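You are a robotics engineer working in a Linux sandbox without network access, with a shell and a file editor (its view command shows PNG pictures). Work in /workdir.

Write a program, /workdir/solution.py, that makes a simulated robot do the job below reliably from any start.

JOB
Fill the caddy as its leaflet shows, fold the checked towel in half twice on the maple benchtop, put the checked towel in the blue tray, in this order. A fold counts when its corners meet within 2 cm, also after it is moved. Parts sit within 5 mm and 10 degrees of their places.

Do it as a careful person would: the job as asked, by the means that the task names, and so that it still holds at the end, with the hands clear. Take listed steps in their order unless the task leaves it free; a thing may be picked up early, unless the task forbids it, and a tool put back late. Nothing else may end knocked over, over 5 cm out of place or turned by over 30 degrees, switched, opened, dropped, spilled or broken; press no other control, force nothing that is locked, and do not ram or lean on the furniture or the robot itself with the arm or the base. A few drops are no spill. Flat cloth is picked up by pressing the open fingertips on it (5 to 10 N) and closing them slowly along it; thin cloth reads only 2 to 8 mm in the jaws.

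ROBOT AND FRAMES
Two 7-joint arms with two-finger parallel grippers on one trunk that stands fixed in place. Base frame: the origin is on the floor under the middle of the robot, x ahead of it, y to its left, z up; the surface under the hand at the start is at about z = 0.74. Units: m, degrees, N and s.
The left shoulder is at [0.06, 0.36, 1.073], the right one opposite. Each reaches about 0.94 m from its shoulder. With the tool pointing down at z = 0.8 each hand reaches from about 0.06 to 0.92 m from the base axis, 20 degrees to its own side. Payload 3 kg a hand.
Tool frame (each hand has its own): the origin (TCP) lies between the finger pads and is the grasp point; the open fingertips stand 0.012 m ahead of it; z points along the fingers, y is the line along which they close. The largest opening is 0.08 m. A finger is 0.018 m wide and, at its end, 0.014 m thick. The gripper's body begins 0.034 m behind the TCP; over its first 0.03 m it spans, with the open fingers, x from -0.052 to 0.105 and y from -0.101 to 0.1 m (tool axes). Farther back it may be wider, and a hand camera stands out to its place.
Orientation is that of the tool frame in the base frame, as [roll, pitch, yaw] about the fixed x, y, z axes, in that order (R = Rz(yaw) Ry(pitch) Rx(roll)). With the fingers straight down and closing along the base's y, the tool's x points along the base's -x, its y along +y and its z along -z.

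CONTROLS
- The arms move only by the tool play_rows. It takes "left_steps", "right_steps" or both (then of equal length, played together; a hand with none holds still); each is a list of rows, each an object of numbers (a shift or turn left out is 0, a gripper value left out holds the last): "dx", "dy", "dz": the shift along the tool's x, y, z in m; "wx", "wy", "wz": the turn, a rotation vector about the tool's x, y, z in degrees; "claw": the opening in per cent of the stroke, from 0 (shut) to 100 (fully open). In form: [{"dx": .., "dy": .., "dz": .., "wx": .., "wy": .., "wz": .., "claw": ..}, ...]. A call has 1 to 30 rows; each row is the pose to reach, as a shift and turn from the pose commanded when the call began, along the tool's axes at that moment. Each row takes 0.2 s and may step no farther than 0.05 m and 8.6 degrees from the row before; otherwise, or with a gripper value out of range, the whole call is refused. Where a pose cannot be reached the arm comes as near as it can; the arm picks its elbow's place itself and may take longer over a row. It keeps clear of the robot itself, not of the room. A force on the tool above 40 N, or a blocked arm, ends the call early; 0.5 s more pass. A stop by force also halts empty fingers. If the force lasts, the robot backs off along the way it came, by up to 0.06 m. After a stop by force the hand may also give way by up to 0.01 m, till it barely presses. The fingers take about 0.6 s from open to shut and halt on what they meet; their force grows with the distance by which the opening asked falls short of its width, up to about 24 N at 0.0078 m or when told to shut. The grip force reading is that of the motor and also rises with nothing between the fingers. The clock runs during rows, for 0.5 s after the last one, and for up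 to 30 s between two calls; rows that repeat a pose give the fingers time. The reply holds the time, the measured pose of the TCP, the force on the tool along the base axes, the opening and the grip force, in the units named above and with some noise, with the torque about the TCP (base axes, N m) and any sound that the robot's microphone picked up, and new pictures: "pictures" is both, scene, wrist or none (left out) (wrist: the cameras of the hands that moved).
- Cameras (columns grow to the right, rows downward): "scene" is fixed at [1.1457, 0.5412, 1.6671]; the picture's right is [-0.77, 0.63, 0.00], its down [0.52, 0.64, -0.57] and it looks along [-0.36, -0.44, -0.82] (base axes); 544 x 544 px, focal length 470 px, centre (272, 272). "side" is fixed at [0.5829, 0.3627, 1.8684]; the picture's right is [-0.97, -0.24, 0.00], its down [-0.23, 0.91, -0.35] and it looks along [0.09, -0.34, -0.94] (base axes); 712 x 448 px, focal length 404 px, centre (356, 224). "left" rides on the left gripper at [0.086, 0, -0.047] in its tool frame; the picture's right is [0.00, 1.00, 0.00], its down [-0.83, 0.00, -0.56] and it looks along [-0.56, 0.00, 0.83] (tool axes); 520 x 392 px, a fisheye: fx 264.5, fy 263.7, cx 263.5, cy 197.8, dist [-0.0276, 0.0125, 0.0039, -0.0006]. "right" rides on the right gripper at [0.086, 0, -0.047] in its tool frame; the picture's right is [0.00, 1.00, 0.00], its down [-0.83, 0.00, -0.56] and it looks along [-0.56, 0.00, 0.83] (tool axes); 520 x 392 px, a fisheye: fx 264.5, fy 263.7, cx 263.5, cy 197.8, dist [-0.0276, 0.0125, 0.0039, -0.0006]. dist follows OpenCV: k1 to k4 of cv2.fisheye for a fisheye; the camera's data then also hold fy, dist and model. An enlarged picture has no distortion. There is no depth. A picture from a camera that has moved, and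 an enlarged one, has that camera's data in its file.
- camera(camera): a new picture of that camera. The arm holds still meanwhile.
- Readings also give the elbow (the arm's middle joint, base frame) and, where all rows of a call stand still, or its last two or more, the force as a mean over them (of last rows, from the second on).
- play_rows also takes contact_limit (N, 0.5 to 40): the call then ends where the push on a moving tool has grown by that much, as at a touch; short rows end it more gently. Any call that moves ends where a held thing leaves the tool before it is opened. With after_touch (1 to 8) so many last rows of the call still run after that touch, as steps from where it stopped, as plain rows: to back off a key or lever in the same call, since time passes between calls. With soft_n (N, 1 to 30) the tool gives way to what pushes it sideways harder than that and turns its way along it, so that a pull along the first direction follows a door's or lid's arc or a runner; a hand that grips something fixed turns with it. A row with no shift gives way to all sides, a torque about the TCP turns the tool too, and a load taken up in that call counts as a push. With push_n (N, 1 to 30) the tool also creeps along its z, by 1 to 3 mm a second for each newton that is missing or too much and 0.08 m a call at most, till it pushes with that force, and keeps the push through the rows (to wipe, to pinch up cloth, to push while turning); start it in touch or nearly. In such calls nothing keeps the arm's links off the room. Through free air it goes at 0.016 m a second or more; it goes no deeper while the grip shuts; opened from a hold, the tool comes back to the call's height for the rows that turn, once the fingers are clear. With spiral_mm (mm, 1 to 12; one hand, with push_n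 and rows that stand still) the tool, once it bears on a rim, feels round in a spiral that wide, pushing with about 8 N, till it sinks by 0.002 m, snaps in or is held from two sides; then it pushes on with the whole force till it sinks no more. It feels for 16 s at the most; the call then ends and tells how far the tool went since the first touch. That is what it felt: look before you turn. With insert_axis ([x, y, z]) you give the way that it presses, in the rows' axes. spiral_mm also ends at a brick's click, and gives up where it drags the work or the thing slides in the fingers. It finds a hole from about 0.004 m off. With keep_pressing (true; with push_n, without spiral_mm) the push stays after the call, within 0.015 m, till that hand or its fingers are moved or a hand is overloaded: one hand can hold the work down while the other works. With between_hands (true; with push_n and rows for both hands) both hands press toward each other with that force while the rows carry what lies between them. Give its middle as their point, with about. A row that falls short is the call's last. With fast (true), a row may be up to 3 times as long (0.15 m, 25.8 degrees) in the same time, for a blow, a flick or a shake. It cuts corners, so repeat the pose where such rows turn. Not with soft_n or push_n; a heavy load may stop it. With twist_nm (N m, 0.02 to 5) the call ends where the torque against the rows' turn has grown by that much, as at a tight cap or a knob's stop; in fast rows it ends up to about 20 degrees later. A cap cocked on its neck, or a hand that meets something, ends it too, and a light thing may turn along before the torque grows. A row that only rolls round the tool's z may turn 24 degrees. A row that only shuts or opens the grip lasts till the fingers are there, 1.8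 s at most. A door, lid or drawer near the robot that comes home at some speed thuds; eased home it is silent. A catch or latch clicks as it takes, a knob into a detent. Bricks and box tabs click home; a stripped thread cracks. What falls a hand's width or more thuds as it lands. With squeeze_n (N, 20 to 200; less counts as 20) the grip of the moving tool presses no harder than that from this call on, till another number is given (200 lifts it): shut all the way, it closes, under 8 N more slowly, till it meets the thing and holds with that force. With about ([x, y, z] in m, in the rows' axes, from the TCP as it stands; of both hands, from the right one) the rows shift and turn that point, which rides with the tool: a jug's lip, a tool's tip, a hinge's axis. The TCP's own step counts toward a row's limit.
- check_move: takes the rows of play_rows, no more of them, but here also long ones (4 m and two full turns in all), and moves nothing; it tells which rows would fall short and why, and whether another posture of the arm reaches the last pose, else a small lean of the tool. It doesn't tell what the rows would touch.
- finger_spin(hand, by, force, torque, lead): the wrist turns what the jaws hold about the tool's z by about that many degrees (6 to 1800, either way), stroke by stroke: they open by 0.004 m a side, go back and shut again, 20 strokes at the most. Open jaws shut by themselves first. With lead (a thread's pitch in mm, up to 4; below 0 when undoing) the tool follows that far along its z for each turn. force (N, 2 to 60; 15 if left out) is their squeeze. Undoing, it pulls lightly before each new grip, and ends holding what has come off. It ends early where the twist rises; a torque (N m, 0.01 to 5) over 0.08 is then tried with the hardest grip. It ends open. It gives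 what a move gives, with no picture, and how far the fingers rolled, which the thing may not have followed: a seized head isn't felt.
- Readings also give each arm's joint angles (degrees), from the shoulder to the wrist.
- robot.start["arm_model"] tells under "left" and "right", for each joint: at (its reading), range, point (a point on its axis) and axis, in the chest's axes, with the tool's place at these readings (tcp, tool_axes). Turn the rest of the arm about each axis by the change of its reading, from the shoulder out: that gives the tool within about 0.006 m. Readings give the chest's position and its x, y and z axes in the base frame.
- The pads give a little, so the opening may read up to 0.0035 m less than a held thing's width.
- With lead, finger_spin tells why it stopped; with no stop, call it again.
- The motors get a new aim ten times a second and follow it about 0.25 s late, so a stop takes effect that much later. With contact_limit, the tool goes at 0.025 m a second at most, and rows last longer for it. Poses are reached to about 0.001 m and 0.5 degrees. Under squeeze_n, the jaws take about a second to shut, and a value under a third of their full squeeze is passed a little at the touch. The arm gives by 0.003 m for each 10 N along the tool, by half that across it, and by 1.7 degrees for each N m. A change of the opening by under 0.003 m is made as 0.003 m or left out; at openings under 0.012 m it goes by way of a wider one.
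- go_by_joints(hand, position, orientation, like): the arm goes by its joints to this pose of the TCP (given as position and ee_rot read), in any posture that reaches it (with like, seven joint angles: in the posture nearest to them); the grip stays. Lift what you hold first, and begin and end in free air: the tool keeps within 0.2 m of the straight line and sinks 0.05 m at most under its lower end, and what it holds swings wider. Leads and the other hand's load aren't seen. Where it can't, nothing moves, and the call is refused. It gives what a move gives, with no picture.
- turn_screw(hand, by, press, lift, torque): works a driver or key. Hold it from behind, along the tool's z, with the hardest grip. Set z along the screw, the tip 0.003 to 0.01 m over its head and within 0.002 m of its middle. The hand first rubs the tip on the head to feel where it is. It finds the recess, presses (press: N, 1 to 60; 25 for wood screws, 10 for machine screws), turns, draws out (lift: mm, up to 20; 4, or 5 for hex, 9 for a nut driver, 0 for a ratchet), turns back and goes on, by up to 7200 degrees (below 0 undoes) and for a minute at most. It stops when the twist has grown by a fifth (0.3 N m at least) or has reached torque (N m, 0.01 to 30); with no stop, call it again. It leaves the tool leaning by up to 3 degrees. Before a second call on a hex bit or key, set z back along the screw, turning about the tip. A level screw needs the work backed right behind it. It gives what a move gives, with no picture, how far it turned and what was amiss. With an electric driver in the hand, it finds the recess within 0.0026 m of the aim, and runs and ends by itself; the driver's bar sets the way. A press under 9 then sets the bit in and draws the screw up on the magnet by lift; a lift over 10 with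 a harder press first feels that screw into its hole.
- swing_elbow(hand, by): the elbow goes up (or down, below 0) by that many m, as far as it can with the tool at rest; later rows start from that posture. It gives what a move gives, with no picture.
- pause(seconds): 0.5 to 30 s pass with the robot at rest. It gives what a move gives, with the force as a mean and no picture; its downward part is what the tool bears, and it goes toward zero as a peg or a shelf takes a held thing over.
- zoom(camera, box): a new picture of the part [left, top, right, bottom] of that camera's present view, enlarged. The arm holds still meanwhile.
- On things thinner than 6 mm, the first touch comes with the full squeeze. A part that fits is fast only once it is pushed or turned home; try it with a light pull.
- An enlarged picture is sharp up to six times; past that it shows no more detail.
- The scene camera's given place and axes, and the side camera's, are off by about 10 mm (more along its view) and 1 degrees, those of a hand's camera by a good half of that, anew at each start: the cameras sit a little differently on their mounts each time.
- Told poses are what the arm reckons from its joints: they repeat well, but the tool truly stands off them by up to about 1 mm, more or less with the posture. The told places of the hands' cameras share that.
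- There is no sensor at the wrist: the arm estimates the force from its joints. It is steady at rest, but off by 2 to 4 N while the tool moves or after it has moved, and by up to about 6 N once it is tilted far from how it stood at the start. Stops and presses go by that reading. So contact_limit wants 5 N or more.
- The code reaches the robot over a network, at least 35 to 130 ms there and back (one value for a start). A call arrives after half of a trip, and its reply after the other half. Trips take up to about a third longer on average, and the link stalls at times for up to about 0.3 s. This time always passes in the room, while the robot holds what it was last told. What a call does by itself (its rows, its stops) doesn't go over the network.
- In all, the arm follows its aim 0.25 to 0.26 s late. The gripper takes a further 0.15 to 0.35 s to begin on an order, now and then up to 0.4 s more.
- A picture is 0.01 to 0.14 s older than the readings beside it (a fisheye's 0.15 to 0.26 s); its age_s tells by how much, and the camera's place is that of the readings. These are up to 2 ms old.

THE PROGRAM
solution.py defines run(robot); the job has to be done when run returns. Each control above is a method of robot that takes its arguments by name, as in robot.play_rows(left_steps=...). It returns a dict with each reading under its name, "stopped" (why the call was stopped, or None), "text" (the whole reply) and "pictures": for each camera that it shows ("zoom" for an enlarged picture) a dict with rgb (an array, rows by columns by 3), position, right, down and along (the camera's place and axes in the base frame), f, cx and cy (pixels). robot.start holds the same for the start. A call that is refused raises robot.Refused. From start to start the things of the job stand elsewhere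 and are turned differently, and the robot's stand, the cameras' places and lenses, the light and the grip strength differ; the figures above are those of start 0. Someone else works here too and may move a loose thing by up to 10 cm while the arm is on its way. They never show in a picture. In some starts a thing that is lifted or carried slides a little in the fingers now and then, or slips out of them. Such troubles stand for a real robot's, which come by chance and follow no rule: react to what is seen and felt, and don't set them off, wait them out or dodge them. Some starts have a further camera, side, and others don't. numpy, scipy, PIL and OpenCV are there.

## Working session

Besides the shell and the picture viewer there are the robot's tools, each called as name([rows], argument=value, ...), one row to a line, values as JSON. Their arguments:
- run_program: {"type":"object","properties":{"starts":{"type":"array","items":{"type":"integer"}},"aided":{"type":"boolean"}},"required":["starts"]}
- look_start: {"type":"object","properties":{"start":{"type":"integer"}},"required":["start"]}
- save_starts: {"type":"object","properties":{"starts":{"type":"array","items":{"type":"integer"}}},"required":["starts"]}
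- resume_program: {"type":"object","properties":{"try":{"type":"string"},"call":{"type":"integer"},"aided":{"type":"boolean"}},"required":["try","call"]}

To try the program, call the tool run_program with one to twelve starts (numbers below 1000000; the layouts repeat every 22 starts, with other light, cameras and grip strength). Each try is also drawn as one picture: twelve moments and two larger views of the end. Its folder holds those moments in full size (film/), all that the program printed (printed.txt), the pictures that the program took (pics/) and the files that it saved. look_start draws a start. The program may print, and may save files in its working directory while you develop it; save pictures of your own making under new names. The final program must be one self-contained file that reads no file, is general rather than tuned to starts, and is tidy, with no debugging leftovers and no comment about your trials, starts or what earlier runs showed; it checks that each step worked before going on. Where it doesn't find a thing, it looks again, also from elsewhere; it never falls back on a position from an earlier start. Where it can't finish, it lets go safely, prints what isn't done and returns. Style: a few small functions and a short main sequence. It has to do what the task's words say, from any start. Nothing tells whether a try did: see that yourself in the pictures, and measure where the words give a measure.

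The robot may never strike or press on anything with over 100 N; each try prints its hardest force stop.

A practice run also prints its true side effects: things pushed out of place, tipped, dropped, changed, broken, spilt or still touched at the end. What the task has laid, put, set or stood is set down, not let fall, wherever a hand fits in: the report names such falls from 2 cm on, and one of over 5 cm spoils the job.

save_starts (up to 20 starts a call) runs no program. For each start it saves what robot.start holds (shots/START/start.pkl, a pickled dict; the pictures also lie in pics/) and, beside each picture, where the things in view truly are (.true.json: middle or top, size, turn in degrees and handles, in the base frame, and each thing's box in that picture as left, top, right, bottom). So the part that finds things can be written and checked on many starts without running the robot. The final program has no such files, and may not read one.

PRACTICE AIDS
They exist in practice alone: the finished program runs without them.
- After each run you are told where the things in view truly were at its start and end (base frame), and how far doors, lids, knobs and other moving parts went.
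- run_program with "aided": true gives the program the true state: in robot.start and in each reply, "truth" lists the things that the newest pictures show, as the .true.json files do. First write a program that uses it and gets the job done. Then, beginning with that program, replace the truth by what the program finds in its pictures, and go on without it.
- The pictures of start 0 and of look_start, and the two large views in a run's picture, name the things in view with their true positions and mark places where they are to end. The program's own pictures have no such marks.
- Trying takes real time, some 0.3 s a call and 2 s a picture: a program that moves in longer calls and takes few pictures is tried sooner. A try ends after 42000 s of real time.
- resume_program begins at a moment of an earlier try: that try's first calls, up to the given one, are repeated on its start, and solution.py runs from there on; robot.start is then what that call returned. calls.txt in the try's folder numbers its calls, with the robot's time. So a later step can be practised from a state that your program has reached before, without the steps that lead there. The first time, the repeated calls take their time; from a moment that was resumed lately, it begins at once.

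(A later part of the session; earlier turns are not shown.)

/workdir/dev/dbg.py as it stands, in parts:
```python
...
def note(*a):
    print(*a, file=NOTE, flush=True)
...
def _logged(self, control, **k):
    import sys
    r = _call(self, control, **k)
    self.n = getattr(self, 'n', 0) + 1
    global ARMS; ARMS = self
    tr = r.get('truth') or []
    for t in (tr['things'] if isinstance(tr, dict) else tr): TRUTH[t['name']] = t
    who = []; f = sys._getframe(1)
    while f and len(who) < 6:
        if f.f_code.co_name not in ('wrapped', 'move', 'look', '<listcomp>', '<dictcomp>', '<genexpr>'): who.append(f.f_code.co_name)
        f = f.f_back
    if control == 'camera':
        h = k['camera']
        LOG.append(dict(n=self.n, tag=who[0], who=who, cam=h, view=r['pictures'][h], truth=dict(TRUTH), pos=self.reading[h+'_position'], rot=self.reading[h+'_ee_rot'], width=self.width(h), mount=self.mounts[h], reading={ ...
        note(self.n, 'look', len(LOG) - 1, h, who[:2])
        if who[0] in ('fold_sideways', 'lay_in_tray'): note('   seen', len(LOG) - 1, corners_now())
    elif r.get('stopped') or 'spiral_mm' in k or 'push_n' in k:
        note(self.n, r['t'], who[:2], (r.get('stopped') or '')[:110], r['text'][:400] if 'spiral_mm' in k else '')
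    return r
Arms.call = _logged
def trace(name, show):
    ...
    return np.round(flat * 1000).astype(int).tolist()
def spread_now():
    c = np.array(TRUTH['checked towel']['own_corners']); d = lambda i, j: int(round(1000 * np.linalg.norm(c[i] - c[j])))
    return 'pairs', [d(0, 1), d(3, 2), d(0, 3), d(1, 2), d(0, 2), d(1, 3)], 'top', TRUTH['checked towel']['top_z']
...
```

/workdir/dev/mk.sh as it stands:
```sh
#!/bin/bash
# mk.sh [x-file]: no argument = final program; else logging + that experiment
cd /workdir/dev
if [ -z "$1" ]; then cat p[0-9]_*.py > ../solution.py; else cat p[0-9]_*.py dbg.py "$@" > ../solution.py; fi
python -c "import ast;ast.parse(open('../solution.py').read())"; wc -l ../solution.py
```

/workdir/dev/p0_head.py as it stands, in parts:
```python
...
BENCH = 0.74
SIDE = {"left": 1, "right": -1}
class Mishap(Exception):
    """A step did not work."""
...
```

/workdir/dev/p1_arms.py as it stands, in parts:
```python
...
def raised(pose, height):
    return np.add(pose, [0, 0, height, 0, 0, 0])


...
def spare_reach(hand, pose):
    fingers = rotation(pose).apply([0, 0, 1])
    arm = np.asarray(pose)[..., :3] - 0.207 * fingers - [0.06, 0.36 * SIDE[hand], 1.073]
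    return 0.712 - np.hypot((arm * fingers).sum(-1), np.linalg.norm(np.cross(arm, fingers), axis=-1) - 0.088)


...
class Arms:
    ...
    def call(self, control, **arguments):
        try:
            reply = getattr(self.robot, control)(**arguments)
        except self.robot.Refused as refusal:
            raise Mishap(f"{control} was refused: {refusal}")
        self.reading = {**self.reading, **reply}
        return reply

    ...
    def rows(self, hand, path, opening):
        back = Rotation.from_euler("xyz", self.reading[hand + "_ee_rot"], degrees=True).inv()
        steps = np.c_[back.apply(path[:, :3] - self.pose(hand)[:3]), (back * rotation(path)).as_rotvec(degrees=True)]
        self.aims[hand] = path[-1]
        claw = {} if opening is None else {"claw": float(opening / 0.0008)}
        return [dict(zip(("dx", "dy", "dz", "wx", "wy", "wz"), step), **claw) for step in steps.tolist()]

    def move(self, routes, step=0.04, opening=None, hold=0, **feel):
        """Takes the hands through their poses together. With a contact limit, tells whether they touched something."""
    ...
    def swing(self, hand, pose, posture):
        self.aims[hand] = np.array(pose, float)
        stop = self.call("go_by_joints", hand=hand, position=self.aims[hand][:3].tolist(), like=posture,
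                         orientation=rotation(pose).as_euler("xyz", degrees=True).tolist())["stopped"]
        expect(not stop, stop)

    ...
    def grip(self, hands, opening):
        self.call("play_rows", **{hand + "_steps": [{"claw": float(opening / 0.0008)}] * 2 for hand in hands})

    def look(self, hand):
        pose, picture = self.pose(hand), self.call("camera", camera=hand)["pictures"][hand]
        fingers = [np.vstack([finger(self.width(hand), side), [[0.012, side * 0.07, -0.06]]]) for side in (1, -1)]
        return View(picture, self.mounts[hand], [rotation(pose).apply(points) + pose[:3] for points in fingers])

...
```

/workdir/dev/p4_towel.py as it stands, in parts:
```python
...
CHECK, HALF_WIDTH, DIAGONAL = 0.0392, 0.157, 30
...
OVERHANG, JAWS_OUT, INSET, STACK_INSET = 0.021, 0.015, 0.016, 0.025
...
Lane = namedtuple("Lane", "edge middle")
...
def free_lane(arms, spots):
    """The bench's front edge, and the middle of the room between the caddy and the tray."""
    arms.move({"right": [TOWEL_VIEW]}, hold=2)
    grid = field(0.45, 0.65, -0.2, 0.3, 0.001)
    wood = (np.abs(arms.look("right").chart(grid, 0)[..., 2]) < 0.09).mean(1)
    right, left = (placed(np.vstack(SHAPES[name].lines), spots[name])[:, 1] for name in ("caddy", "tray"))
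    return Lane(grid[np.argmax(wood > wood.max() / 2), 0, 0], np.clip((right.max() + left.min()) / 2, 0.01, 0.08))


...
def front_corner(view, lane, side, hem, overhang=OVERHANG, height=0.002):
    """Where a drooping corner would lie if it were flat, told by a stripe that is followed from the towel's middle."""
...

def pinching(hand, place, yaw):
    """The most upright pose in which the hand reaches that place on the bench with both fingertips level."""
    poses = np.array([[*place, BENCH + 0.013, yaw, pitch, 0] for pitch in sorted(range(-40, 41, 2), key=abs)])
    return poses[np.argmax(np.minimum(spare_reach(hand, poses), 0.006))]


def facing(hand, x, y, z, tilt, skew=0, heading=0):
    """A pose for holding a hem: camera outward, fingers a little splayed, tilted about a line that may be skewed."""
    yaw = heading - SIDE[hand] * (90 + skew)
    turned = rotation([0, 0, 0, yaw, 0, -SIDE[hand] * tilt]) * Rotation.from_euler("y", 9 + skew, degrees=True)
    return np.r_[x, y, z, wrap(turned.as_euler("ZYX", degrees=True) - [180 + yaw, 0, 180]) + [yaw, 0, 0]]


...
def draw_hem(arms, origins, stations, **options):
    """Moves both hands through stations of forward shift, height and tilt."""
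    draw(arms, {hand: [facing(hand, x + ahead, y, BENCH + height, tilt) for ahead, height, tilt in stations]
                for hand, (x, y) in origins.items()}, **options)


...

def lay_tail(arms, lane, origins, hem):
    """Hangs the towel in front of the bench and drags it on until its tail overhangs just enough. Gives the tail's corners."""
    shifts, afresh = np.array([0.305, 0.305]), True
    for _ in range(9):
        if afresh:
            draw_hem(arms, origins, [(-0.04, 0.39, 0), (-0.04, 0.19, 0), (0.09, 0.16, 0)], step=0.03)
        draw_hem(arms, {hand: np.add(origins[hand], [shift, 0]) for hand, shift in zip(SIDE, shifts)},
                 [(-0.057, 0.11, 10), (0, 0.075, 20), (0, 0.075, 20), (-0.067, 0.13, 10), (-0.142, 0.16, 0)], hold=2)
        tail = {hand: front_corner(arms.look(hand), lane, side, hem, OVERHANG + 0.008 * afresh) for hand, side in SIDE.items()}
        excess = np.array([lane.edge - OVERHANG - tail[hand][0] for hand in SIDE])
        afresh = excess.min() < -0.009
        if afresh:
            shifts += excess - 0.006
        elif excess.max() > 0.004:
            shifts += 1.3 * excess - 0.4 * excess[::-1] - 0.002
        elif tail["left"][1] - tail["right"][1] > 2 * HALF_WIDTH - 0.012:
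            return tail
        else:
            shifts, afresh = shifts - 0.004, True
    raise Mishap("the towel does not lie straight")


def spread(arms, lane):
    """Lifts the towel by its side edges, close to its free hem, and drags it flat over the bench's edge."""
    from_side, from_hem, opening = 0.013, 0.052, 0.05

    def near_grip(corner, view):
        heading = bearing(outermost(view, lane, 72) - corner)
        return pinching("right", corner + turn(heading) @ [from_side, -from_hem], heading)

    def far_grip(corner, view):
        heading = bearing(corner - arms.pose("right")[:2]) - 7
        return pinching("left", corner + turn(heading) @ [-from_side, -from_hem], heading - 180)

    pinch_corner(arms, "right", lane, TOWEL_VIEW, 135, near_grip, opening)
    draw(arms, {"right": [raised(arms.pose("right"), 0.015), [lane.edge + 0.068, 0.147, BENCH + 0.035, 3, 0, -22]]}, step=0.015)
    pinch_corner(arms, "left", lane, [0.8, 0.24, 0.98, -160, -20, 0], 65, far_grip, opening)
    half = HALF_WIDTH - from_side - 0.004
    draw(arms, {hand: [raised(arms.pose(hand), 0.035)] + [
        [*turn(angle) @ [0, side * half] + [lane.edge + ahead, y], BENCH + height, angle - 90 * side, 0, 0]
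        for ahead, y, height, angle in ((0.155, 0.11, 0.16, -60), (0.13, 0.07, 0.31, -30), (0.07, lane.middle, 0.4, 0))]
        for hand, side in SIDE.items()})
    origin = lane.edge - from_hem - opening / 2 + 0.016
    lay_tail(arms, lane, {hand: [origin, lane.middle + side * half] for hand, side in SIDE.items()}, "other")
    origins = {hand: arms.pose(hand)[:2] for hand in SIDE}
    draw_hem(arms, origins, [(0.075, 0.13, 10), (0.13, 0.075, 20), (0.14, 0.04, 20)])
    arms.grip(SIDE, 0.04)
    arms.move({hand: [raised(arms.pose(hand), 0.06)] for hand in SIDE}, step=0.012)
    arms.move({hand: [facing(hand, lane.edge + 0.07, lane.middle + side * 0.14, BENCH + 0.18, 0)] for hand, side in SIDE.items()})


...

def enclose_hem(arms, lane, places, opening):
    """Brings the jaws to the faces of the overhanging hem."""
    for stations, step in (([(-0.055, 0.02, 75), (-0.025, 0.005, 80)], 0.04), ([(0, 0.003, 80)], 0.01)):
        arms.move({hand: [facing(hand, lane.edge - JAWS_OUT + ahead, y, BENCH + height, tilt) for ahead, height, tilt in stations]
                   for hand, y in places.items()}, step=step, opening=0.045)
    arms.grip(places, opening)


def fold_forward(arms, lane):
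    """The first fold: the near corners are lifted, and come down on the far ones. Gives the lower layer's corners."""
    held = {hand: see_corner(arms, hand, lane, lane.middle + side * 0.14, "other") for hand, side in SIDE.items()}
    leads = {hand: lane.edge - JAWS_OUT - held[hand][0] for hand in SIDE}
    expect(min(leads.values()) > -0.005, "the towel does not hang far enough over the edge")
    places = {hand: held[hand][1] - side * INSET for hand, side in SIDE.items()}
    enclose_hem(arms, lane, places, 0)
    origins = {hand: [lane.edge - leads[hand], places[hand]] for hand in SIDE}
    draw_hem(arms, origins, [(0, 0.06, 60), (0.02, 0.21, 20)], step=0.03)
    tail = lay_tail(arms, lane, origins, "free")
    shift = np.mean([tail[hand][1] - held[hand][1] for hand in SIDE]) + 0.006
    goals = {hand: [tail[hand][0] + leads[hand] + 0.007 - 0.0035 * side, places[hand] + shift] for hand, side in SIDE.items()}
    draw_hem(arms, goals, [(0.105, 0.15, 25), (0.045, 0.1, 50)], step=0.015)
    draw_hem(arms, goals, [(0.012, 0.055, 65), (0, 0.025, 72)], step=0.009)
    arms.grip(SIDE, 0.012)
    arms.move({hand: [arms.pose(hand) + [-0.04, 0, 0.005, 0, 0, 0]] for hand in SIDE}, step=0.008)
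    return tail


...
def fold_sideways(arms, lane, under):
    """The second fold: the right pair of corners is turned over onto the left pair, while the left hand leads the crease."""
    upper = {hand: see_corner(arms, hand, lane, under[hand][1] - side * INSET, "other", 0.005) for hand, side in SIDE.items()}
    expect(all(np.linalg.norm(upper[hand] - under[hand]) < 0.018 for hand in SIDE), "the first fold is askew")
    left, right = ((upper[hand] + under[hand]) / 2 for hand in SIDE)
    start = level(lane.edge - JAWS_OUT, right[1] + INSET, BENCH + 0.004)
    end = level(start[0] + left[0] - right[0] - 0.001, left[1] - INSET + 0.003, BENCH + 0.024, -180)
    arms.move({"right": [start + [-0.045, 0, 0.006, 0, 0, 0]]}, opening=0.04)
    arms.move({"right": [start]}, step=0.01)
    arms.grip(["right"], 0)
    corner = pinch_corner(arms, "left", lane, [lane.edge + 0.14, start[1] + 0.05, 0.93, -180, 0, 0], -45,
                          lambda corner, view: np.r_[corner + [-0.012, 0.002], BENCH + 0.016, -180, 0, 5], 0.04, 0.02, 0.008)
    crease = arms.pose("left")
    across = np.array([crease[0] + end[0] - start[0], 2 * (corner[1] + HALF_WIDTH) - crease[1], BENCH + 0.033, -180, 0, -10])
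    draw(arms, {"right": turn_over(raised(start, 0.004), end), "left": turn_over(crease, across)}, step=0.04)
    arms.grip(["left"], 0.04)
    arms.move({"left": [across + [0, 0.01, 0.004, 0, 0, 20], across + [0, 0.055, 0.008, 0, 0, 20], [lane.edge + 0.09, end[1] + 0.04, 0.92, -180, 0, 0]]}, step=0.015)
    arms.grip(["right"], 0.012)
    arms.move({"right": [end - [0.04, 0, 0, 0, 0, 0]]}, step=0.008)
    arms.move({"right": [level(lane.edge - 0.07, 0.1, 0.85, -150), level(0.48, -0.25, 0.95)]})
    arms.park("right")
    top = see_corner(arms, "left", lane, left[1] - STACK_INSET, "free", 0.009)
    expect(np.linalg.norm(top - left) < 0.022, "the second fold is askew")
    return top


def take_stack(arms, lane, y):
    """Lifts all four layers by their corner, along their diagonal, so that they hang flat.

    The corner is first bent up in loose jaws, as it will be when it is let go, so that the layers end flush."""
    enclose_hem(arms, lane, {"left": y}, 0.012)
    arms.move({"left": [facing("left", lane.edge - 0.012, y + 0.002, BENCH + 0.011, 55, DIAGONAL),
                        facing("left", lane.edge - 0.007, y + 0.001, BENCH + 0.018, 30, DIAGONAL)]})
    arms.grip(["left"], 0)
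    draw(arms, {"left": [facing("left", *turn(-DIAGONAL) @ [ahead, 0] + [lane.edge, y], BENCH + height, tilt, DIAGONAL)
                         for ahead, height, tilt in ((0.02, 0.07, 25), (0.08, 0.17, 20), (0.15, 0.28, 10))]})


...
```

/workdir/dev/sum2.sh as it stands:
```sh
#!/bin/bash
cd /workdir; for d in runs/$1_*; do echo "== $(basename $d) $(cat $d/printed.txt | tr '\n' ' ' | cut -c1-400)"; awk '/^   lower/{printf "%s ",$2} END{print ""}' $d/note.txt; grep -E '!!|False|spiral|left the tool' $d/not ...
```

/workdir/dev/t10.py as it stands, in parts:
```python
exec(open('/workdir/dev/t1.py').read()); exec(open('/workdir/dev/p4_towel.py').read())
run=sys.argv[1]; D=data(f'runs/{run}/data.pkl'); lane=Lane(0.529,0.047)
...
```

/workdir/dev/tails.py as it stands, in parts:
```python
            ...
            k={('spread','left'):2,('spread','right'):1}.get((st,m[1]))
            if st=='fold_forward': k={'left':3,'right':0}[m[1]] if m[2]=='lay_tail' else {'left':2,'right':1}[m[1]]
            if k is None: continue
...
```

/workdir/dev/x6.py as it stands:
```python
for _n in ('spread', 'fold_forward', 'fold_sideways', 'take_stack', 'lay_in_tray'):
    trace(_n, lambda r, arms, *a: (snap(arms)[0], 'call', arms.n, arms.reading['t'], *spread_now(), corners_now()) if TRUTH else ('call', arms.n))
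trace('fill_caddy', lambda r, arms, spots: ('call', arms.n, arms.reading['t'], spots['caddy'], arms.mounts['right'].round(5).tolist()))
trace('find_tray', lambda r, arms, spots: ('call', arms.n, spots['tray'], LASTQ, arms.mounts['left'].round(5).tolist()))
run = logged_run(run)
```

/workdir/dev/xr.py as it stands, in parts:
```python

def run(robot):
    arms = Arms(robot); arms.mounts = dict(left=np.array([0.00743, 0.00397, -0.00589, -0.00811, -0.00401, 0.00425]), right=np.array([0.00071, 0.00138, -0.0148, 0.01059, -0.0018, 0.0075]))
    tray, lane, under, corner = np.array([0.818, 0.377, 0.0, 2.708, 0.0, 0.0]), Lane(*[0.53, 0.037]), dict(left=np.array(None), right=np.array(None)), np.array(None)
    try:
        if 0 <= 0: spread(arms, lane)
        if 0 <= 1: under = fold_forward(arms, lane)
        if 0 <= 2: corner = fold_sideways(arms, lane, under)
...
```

View /workdir/view/m.png

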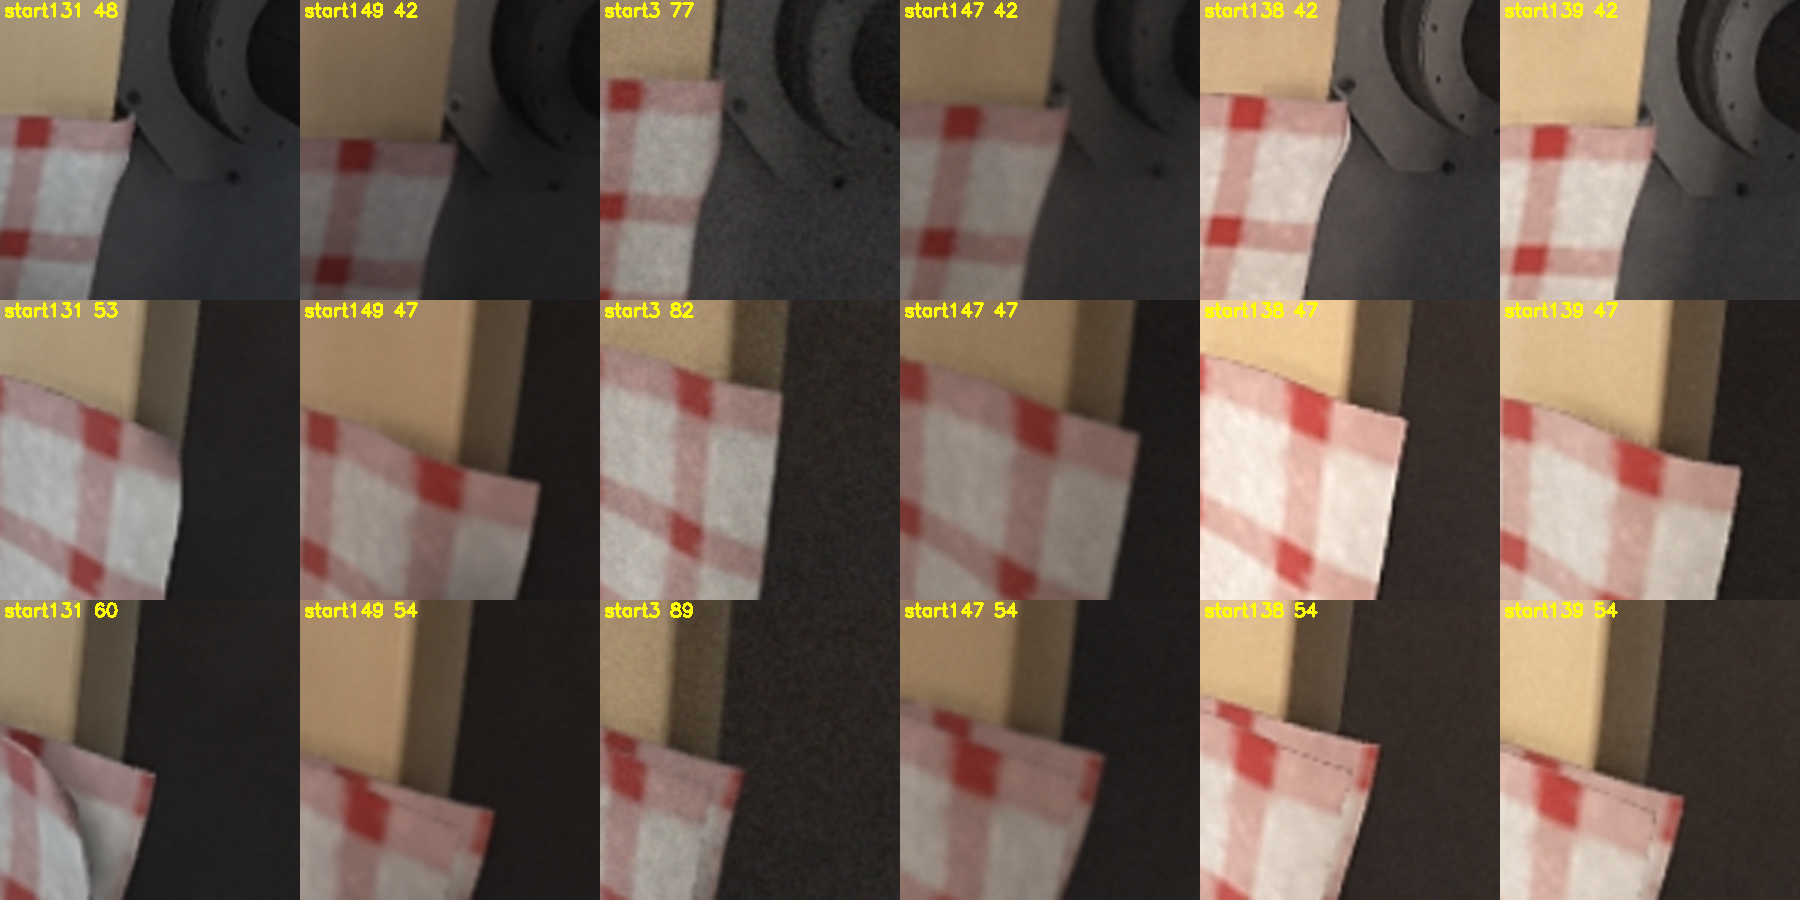

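```bash
cd /workdir/dev; python - <<'E'
s=open('p4_towel.py').read()
old=s[s.index('def enclose_hem'):s.index('def fold_forward')]
new='''def enclose_hem(arms, lane, places, stroke=0):
    """Brings loose jaws to the faces of the overhanging hem. A stroke out toward the corners uncurls their tips."""
    def go(stations, **options):
        arms.move({hand: [facing(hand, lane.edge - JAWS_OUT + ahead, y + SIDE[hand] * out, BENCH + height, tilt)
                          for ahead, out, height, tilt in stations] for hand, y in places.items()}, **options)

    go([(-0.055, -stroke, 0.02, 75), (-0.025, -stroke, 0.005, 80)], opening=0.045)
    go([(0, -stroke, 0.003, 80)], step=0.01)
    arms.grip(places, 0.012)
    if stroke:
        go([(0, 0.008, 0.005, 80), (0, 0, 0.003, 80)], step=0.008)


'''
s=s.replace(old,new)
s=s.replace('''    enclose_hem(arms, lane, places, 0)
''','''    enclose_hem(arms, lane, places, 0.03)
    arms.grip(SIDE, 0)
''').replace('enclose_hem(arms, lane, {"left": y}, 0.012)','enclose_hem(arms, lane, {"left": y})')
open('p4_towel.py','w').write(s)
s=open('dbg.py').read()
s=s.replace("    return r\nArms.call = _logged","    elif control == 'play_rows' and ('short' in r['text'] or 'reach' in r['text']): note(self.n, who[:2], 'TEXT', r['text'][:500])\n    return r\nArms.call = _logged")
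open('dbg.py','w').write(s)
E
cat > x13.py <<'E'
_towel_run = run
def run(robot):
    t = robot.start['t']
    if 320 < t < 330: return _towel_run(robot)
    arms = Arms(robot); print(t, robot.start['text'][:900])
    here = arms.pose('left')
    def check(pose):
        r = robot.check_move(left_steps=arms.rows('left', np.linspace(arms.pose('left'), pose, 6)[1:], None)); arms.aims.pop('left')
        print(np.round(pose, 3), round(float(spare_reach('left', pose)), 4), r['text'][:330])
    if t < 300:
        for pitch in (-16, -20, -24, -28):
            check(np.r_[0.886, 0.175, 0.745, -171, pitch, 0])
        pose = pinching('left', [0.886, 0.175], -171)
    else:
        for pitch, y in ((0, -0.125), (0, -0.115), (0, -0.105), (-4, -0.125), (-8, -0.125)):
            check(np.r_[0.688, y, 0.748, -180, pitch, 5])
        pose = np.r_[0.688, -0.125, 0.756, -180, 0, 5]
    for h in (0.012, -0.002):
        r = arms.call('play_rows', left_steps=arms.rows('left', np.linspace(arms.pose('left'), raised(pose, h), 4)[1:], None)); print(raised(pose, h), r['text'][:700])
        arms.swing('left', arms.pose('left'), list(arms.reading['left_joint angles']))
E
python res.py 071_start131 1 x13.py
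```

```text
1064 ../solution.py
   fill_caddy call 118 239.4 [  0.856  -
   find_tray call 127 [0.833 0.351 0.   
   spread 51 call 159 326.3 pairs [254, 
   fold_forward 58 call 179 365.5 pairs 
   fold_sideways 64 call 205 424.9 pairs
   take_stack 65 call 212 439.0 pairs [2
   lay_in_tray 69 call 221 456.4 pairs [
```

resume_program(try="071_start114", call=129, aided=true)

```text
start 114: the program crashed; ended at 264 s after 8 calls; force stops 0; side effects: side towel is still touched; picture: runs/072_start114/film.png
truly, at the start (base frame, m): seasoning caddy middle [0.836, -0.271, 0.753], turned -96.0 degrees; wholegrain mustard pot middle [0.702, -0.275, 0.778], turned -77.0 degrees; cayenne tin middle [0.716, -0.082, 0.779], turned -62.0 degrees; cornstarch shaker middle [0.694, -0.387, 0.783], turned -89.0 degrees; small salt shaker middle [0.63, -0.093, 0.774], turned -111.0 degrees; tablespoon scoop middle [0.604, -0.325, 0.75], turned -93.0 degrees; teaspoon scoop middle [0.629, -0.172, 0.748], turned -95.0 degrees; checked towel middle [0.767, 0.066, 0.745], its own corners [[0.588, 0.21, 0.744], [0.809, 0.107, 0.763], [0.916, -0.11, 0.741], [0.9, 0.207, 0.741]], 65% lying open; maple benchtop top [0.93, 0.0, 0.74], turned -90.0 degrees; linen tray top [0.745, 0.35, 0.744], turned -94.0 degrees; blue tray middle [0.745, 0.35, 0.75], turned -94.0 degrees
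truly, at the end (base frame, m): seasoning caddy middle [0.836, -0.271, 0.753], turned -96.0 degrees; wholegrain mustard pot middle [0.877, -0.185, 0.784], turned -93.0 degrees; cayenne tin middle [0.87, -0.249, 0.785], turned 84.0 degrees; cornstarch shaker middle [0.862, -0.311, 0.789], turned -85.0 degrees; small salt shaker middle [0.855, -0.375, 0.78], turned -107.0 degrees; tablespoon scoop middle [0.804, -0.203, 0.756], turned -94.0 degrees; teaspoon scoop middle [0.79, -0.329, 0.754], turned -96.0 degrees; checked towel middle [0.765, 0.069, 0.746], its own corners [[0.578, 0.169, 0.741], [0.808, 0.113, 0.752], [0.916, -0.11, 0.741], [0.888, 0.228, 0.741]], 65% lying open; maple benchtop top [0.93, 0.0, 0.74], turned -90.0 degrees; linen tray top [0.745, 0.35, 0.744], turned -94.0 degrees; blue tray middle [0.745, 0.35, 0.75], turned -94.0 degrees
 40.0
right_joint angles: [15.6, 58.3, 30.2, 88.5, -13.4, 27.0, 38
[   0.886    0.175    0.751 -171.     -26.       0.   ] t: 263.8
left_position: [0.8849, 0.1748, 0.7711]
left_ee_rot: [-179.9, -25.8, 9.2]
left_contact_force: [0.4, -2.5, 2.2]
left_torque: [0.06, 0.32, 0.17]
left_gripper_width: 0.0499
left_grip_force: 0.1
left_joint angles: [5.3, 73.9, 14.7, 52.6, -39.1, 34.2, -135.5]
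left_elbow: [0.3819, 0.3088, 1.0839]
left hand out of reach, approached as far as the arm can: row 1 (row 1: the arm would meet the other arm; short by 0.006 m and 0.0 degrees)
right_position: [0.5968, 0.147, 0.775]
right_ee_rot: [158.1, -0.1, -177.3]
right_contact_force: [-1.0, -0.4, -0.7]
right_torque: [-0.21, -0.16, 0.12]
right_gripper_width: 0.0106
right_grip_force: 39.7
right_joint angles: [15.6, 58.3, 30.2, 88.5, -13.4, 27.0, 
real 234 sim 263.8
Traceback (most recent call last):
  File "solution.py", line 80, in call
    reply = getattr(self.robot, control)(**arguments)
Refused: it found no way there; nothing moved

During handling of the above exception, another exception occurred:

Traceback (most recent call last):
  File "solution.py", line 1004, in run
    try: job(robot)
         ~~~^^^^^^^
  File "solution.py", line 1059, in run
    arms.swing('left', arms.pose('left'), list(arms.reading['left_joint angles']))
    ~~~~~~~~~~^^^^^^^^^^^^^^^^^^^^^^^^^^^^^^^^^^^^^^^^^^^^^^^^^^^^^^^^^^^^^^^^^^^^
  File "solution.py", line 125, in swing
    stop = self.call("go_by_joints", hand=hand, position=self.aims[hand][:3].tolist(), like=posture,
           ~~~~~~~~~^^^^^^^^^^^^^^^^^^^^^^^^^^^^^^^^^^^^^^^^^^^^^^^^^^^^^^^^^^^^^^^^^^^^^^^^^^^^^^^^
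  File "solution.py", line 962, in _logged
    r = _call(self, control, **k)
  File "solution.py", line 82, in call
    raise Mishap(f"{control} was refused: {refusal}")
<run_path>.Mishap: go_by_joints was refused: it found no way there; nothing moved
```

resume_program(try="071_start3", call=286, aided=true)

```text
start 3: the program ran to its end; ended at 607 s after 9 calls; force stops 0; side effects: side towel is still touched; picture: runs/073_start3/film.png
truly, at the start (base frame, m): seasoning caddy middle [0.837, -0.319, 0.753], turned -80.0 degrees; wholegrain mustard pot middle [0.697, -0.28, 0.778], turned -114.0 degrees; cayenne tin middle [0.709, -0.11, 0.779], turned -46.0 degrees; cornstarch shaker middle [0.671, -0.402, 0.783], turned -80.0 degrees; small salt shaker middle [0.681, -0.201, 0.774], turned -84.0 degrees; tablespoon scoop middle [0.606, -0.319, 0.75], turned -92.0 degrees; teaspoon scoop middle [0.603, -0.184, 0.748], turned -118.0 degrees; checked towel middle [0.767, 0.066, 0.745], its own corners [[0.588, 0.21, 0.744], [0.809, 0.107, 0.763], [0.916, -0.11, 0.741], [0.9, 0.207, 0.741]], 65% lying open; maple benchtop top [0.93, 0.0, 0.74], turned -90.0 degrees; linen tray top [0.817, 0.377, 0.744], turned -87.0 degrees; blue tray middle [0.817, 0.377, 0.75], turned -87.0 degrees
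truly, at the end (base frame, m): seasoning caddy middle [0.833, -0.326, 0.753], turned -81.0 degrees; wholegrain mustard pot middle [0.85, -0.233, 0.784], turned -124.0 degrees; cayenne tin middle [0.86, -0.297, 0.785], turned 99.0 degrees; cornstarch shaker middle [0.867, -0.358, 0.789], turned 45.0 degrees; small salt shaker middle [0.879, -0.421, 0.78], turned -85.0 degrees; tablespoon scoop middle [0.785, -0.27, 0.756], turned -81.0 degrees; teaspoon scoop middle [0.804, -0.394, 0.754], turned -81.0 degrees; checked towel middle [0.602, 0.03, 0.742], its own corners [[0.507, -0.134, 0.743], [0.515, -0.129, 0.744], [0.511, 0.187, 0.741], [0.513, 0.179, 0.733]], 52% lying open; maple benchtop top [0.93, 0.0, 0.74], turned -90.0 degrees; linen tray top [0.817, 0.377, 0.744], turned -87.0 degrees
602.1 taken
[   0.688   -0.125    0.748 -180.       0.       5.   ] -0.0138 left hand would fall short: row 4, 5 (row 4: the arm is stretched; short by 0.009 m and 0.0 degrees; no clear posture reaches the last pose from here; it does with the tool turned by [-21.0, -21.0, -2.0] degrees about the base axes)
[   0.688   -0.115    0.748 -180.       0.       5.   ] -0.0076 every row is in reach
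[   0.688   -0.105    0.748 -180.       0.       5.   ] -0.0016 every row is in reach
[   0.688   -0.125    0.748 -180.      -4.       5.   ] -0.0034 every row is in reach
[   0.688   -0.125    0.748 -180.      -8.       5.   ] 0.0063 every row is in reach
[   0.688   -0.125    0.768 -180.       0.       5.   ] t: 603.8
left_position: [0.6862, -0.1241, 0.7908]
left_ee_rot: [-175.0, -0.1, -0.1]
left_contact_force: [-0.5, 0.3, 0.1]
left_torque: [0.0, -0.03, -0.04]
left_gripper_width: 0.0397
left_grip_force: 0.0
left_joint angles: [26.5, 87.8, 54.8, 24.9, -60.0, 81.7, -132.3]
left_elbow: [0.3141, 0.1582, 1.0382]
left hand out of reach, approached as far as the arm can: row 3 (row 3: the arm is stretched; short by 0.023 m and 0.0 degrees)
right_position: [0.5142, -0.1223, 0.7435]
right_ee_rot: [-89.9, 0.0, -89.7]
right_contact_force: [1.0, 2.6, -0.5]
right_torque: [0.09, -0.27, -0.1]
right_gripper_width: 0.0024
right_grip_force: 44.1
right_joint angles: [10.7, 54.0, 24.5, 138.1, -155.0, 107.0, 76.2]
ri
[   0.688   -0.125    0.754 -180.       0.       5.   ] t: 605.8
left_position: [0.6855, -0.1226, 0.7774]
left_ee_rot: [-175.1, 0.1, 0.0]
left_contact_force: [-0.4, -0.1, -0.2]
left_torque: [0.02, -0.14, -0.2]
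left_gripper_width: 0.0397
left_grip_force: 0.2
left_joint angles: [26.6, 88.4, 52.9, 25.1, -58.3, 80.3, -132.4]
left_elbow: [0.314, 0.159, 1.0322]
left hand out of reach, approached as far as the arm can: row 2 (row 2: the arm is stretched; short by 0.011 m and 0.0 degrees)
right_position: [0.5142, -0.1223, 0.7435]
right_ee_rot: [-89.9, 0.0, -89.7]
right_contact_force: [1.0, 2.5, -0.5]
right_torque: [0.09, -0.26, -0.09]
right_gripper_width: 0.0024
right_grip_force: 44.1
right_joint angles: [10.7, 54.0, 24.5, 138.1, -155.0, 107.0, 76.2]
rig
real 677 sim 606.7
```

resume_program(try="071_start131", call=159, aided=true)

```text
start 131: the program ran to its end; ended at 460 s after 64 calls; force stops 0; side effects: none; picture: runs/074_start131/film.png
truly, at the start (base frame, m): seasoning caddy middle [0.855, -0.286, 0.753], turned -109.0 degrees; wholegrain mustard pot middle [0.699, -0.292, 0.778], turned -82.0 degrees; cayenne tin middle [0.721, -0.097, 0.779], turned -70.0 degrees; cornstarch shaker middle [0.67, -0.397, 0.783], turned -105.0 degrees; small salt shaker middle [0.631, -0.078, 0.774], turned -85.0 degrees; tablespoon scoop middle [0.594, -0.344, 0.75], turned -107.0 degrees; teaspoon scoop middle [0.64, -0.155, 0.748], turned -91.0 degrees; checked towel middle [0.767, 0.066, 0.745], its own corners [[0.588, 0.21, 0.744], [0.809, 0.107, 0.763], [0.916, -0.11, 0.741], [0.9, 0.207, 0.741]], 65% lying open; maple benchtop top [0.93, 0.0, 0.74], turned -90.0 degrees; linen tray top [0.832, 0.353, 0.744], turned -80.0 degrees; blue tray middle [0.832, 0.353, 0.75], turned -80.0 degrees
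truly, at the end (base frame, m): seasoning caddy middle [0.855, -0.286, 0.753], turned -109.0 degrees; wholegrain mustard pot middle [0.913, -0.21, 0.784], turned -81.0 degrees; cayenne tin middle [0.892, -0.271, 0.785], turned 72.0 degrees; cornstarch shaker middle [0.872, -0.33, 0.789], turned -103.0 degrees; small salt shaker middle [0.851, -0.389, 0.78], turned -83.0 degrees; tablespoon scoop middle [0.839, -0.212, 0.756], turned -108.0 degrees; teaspoon scoop middle [0.796, -0.332, 0.754], turned -108.0 degrees; checked towel middle [0.828, 0.349, 0.748], its own corners [[0.727, 0.414, 0.752], [0.731, 0.412, 0.75], [0.73, 0.408, 0.746], [0.729, 0.403, 0.745]], 27% lying open; maple benchtop top [0.93, 0.0, 0.74], turned -90.0 degrees; linen tray top [0.832, 0.353, 0.744], turned -80.0 degrees; blue tray middle [0.832, 0.353, 0.75], turned -80.0 degrees
real 760 sim 459.8
```

```bash
cd /workdir; dev/sum2.sh 074; cut -c1-420 runs/072_start114/printed.txt | grep -v '^right\|^left_'
```

```text
== 074_start131 real 760 sim 459.8 

tail looks: 2
fold_forward 6 call 22 368.6  [8, 10, 314, 315, 321, 308] top 0.757 [[506, -117, 741], [511, -111, 741], [510, 204, 741], [511, 197, 741]]
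fold_sideways 12 call 48 428.5  [6, 11, 20, 5, 9, 16] top 0.762 [[503, 209, 741], [509, 207, 741], [508, 203, 741], [510, 195, 741]]
lay_in_tray 17 call 64 459.8  [5, 5, 13, 6, 9, 10] top 0.766 [[727, 414, 752], [731, 412, 750], [730, 408, 746], [729, 403, 745]]
260.3 taken
[   0.886    0.175    0.745 -171.     -16.       0.   ] -0.0125 left hand would fall short: row 5 (row 5: the arm would meet the other arm; short by 0.011 m and 1.0 degrees; no clear posture reaches the last pose from here)
[   0.886    0.175    0.745 -171.     -20.       0.   ] -0.0038 every row is in reach
[   0.886    0.175    0.745 -171.     -24.       0.   ] 0.0039 left hand would fall short: row 5 (row 5: the arm would meet the other arm; short by 0.017 m and 0.0 degrees; no clear posture reaches the last pose from here)
[   0.886    0.175    0.745 -171.     -28.       0.   ] 0.0106 left hand would fall short: row 4, 5 (row 4: the arm would meet the other arm; short by 0.014 m and 1.0 degrees; no clear posture reaches the last pose from here)
[   0.886    0.175    0.765 -171.     -26.       0.   ] t: 262.1
left hand out of reach, approached as far as the arm can: row 3 (row 3: the arm would meet the other arm; short by 0.007 m and 0.0 degrees)
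[   0.886    0.175    0.751 -171.     -26.       0.   ] t: 263.8
left hand out of reach, approached as far as the arm can: row 1 (row 1: the arm would meet the other arm; short by 0.006 m and 0.0 degrees)
real 234 sim 263.8
Traceback (most recent call last):
  File "solution.py", line 80, in call
    reply = getattr(self.robot, control)(**arguments)
Refused: it found no way there; nothing moved

During handling of the above exception, another exception occurred:

Traceback (most recent call last):
  File "solution.py", line 1004, in run
    try: job(robot)
         ~~~^^^^^^^
  File "solution.py", line 1059, in run
    arms.swing('left', arms.pose('left'), list(arms.reading['left_joint angles']))
    ~~~~~~~~~~^^^^^^^^^^^^^^^^^^^^^^^^^^^^^^^^^^^^^^^^^^^^^^^^^^^^^^^^^^^^^^^^^^^^
  File "solution.py", line 125, in swing
    stop = self.call("go_by_joints", hand=hand, position=self.aims[hand][:3].tolist(), like=posture,
           ~~~~~~~~~^^^^^^^^^^^^^^^^^^^^^^^^^^^^^^^^^^^^^^^^^^^^^^^^^^^^^^^^^^^^^^^^^^^^^^^^^^^^^^^^
  File "solution.py", line 962, in _logged
    r = _call(self, control, **k)
  File "solution.py", line 82, in call
    raise Mishap(f"{control} was refused: {refusal}")
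<run_path>.Mishap: go_by_joints was refused: it found no way there; nothing moved
```

```bash
cd /workdir/dev; python - <<'E'
s=open('p4_towel.py').read()
def rep(a,b):
    global s
    assert s.count(a)==1,a
    s=s.replace(a,b)
rep(s[s.index('def pinching'):s.index('def facing')],'''def pinching(hand, place, yaw, roll=0):
    """The most upright pose in which the hand reaches that place on the bench."""
    poses = np.array([[*place, BENCH + 0.013, yaw, pitch, roll] for pitch in sorted(range(-40, 41, 2), key=abs)])
    return poses[np.argmax(np.minimum(spare_reach(hand, poses), 0.003))]


''')
rep('''    """The bench's front edge, and the middle of the room between the caddy and the tray."""''','''    """The bench's front edge, and the middle of a lane between the caddy and the tray that both hands reach across."""''')
rep('''    return Lane(grid[np.argmax(wood > wood.max() / 2), 0, 0], np.clip((right.max() + left.min()) / 2, 0.01, 0.08))''',
'''    middle = max((right.max() + left.min()) / 2, min(left.min() - HALF_WIDTH - 0.025, 0.055))
    return Lane(grid[np.argmax(wood > wood.max() / 2), 0, 0], np.clip(middle, 0.01, 0.07))''')
rep(s[s.index('def lay_tail'):s.index('def spread')],'''def drag(arms, lane, origins, lengths, hem, overhang):
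    """Drags the towel forward by the hands' lengths. Gives its tail's corners, and by how much each overhangs too far."""
    draw_hem(arms, {hand: np.add(origins[hand], [length, 0]) for hand, length in zip(SIDE, lengths)},
             [(-0.057, 0.11, 10), (0, 0.075, 20), (0, 0.075, 20), (-0.067, 0.13, 10), (-0.142, 0.16, 0)], hold=2)
    tail = {hand: front_corner(arms.look(hand), lane, side, hem, overhang) for hand, side in SIDE.items()}
    return tail, np.array([lane.edge - OVERHANG - tail[hand][0] for hand in SIDE])


def lay_tail(arms, lane, origins, hem):
    """Hangs the towel in front of the bench and drags it on until its tail overhangs just enough. Gives the tail's corners."""
    first = np.array([0.305, 0.313])
    for gain in (1, 0.8, 0.6, 0.6):
        draw_hem(arms, origins, [(-0.04, 0.39, 0), (-0.04, 0.19, 0), (0.09, 0.16, 0)], step=0.03)
        tail, excess = drag(arms, lane, origins, first, hem, OVERHANG + 0.005)
        lengths, first = first, first + 0.6 * np.minimum(excess, 0.008)
        for _ in range(4):
            if excess.min() > -0.009 and excess.max() > 0.004:
                lengths = lengths + gain * (excess - 0.3 * excess[::-1]) - 0.002
                tail, excess = drag(arms, lane, origins, lengths, hem, OVERHANG)
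        if excess.min() > -0.009 and excess.max() < 0.006 and tail["left"][1] - tail["right"][1] > 2 * HALF_WIDTH - 0.012:
            return tail
    raise Mishap("the towel does not lie straight")


''')
rep("[lane.edge + 0.068, 0.147, BENCH + 0.035, 3, 0, -22]","[lane.edge + 0.068, 0.147, BENCH + 0.04, 3, 8, -30]")
rep("lambda corner, view: np.r_[corner + [-0.012, 0.002], BENCH + 0.016, -180, 0, 5], 0.04","lambda corner, view: raised(pinching(\"left\", corner + [-0.012, 0.002], -180, 5), 0.003), 0.04")
open('p4_towel.py','w').write(s)
E
grep -n "crease" p4_towel.py; sed -i "s/grep -c 'look.\*left.\*lay_tail'/grep -c 'look.*left.*drag'/" sum2.sh; sed -i "s/(lay_tail|see_corner)', '(\\\\w+)'/(drag|see_corner)', '(\\\\w+)'/" tails.py; sed -i "s/note(self.n, 'look', len(LOG) - 1, h, who\[:2\])/note(self.n, 'look', len(LOG) - 1, h, [w for w in who if w != 'lay_tail'][:2])/" dbg.py; sed -i "s/m\[2\]=='lay_tail'/m[2]=='drag'/g" tails.py; cat tails.py | head -8; ./mk.sh x6.py
```

```text
222:    """The second fold: the right pair of corners is turned over onto the left pair, while the left hand leads the crease."""
233:    crease = arms.pose("left")
234:    across = np.array([crease[0] + end[0] - start[0], 2 * (corner[1] + HALF_WIDTH) - crease[1], BENCH + 0.033, -180, 0, -10])
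235:    draw(arms, {"right": turn_over(raised(start, 0.004), end), "left": turn_over(crease, across)}, step=0.04)
import sys,re,glob,ast
for f in sorted(sum([glob.glob(f'/workdir/runs/{r}*/note.txt') for r in sys.argv[1:]],[])):
    L=open(f).read().split('\n'); out=[]; 
    for i,l in enumerate(L):
        m=re.search(r"look \d+ (\w+) \['(drag|see_corner)', '(\w+)'\]",l)
        if m and 'front_corner [' in L[i+1]:
            a,b=L[i+1].split('] [[',1); est=[float(x) for x in a.split('[')[1].split()]; c=ast.literal_eval('[['+b)
            st=m[3]
1036 ../solution.py
```

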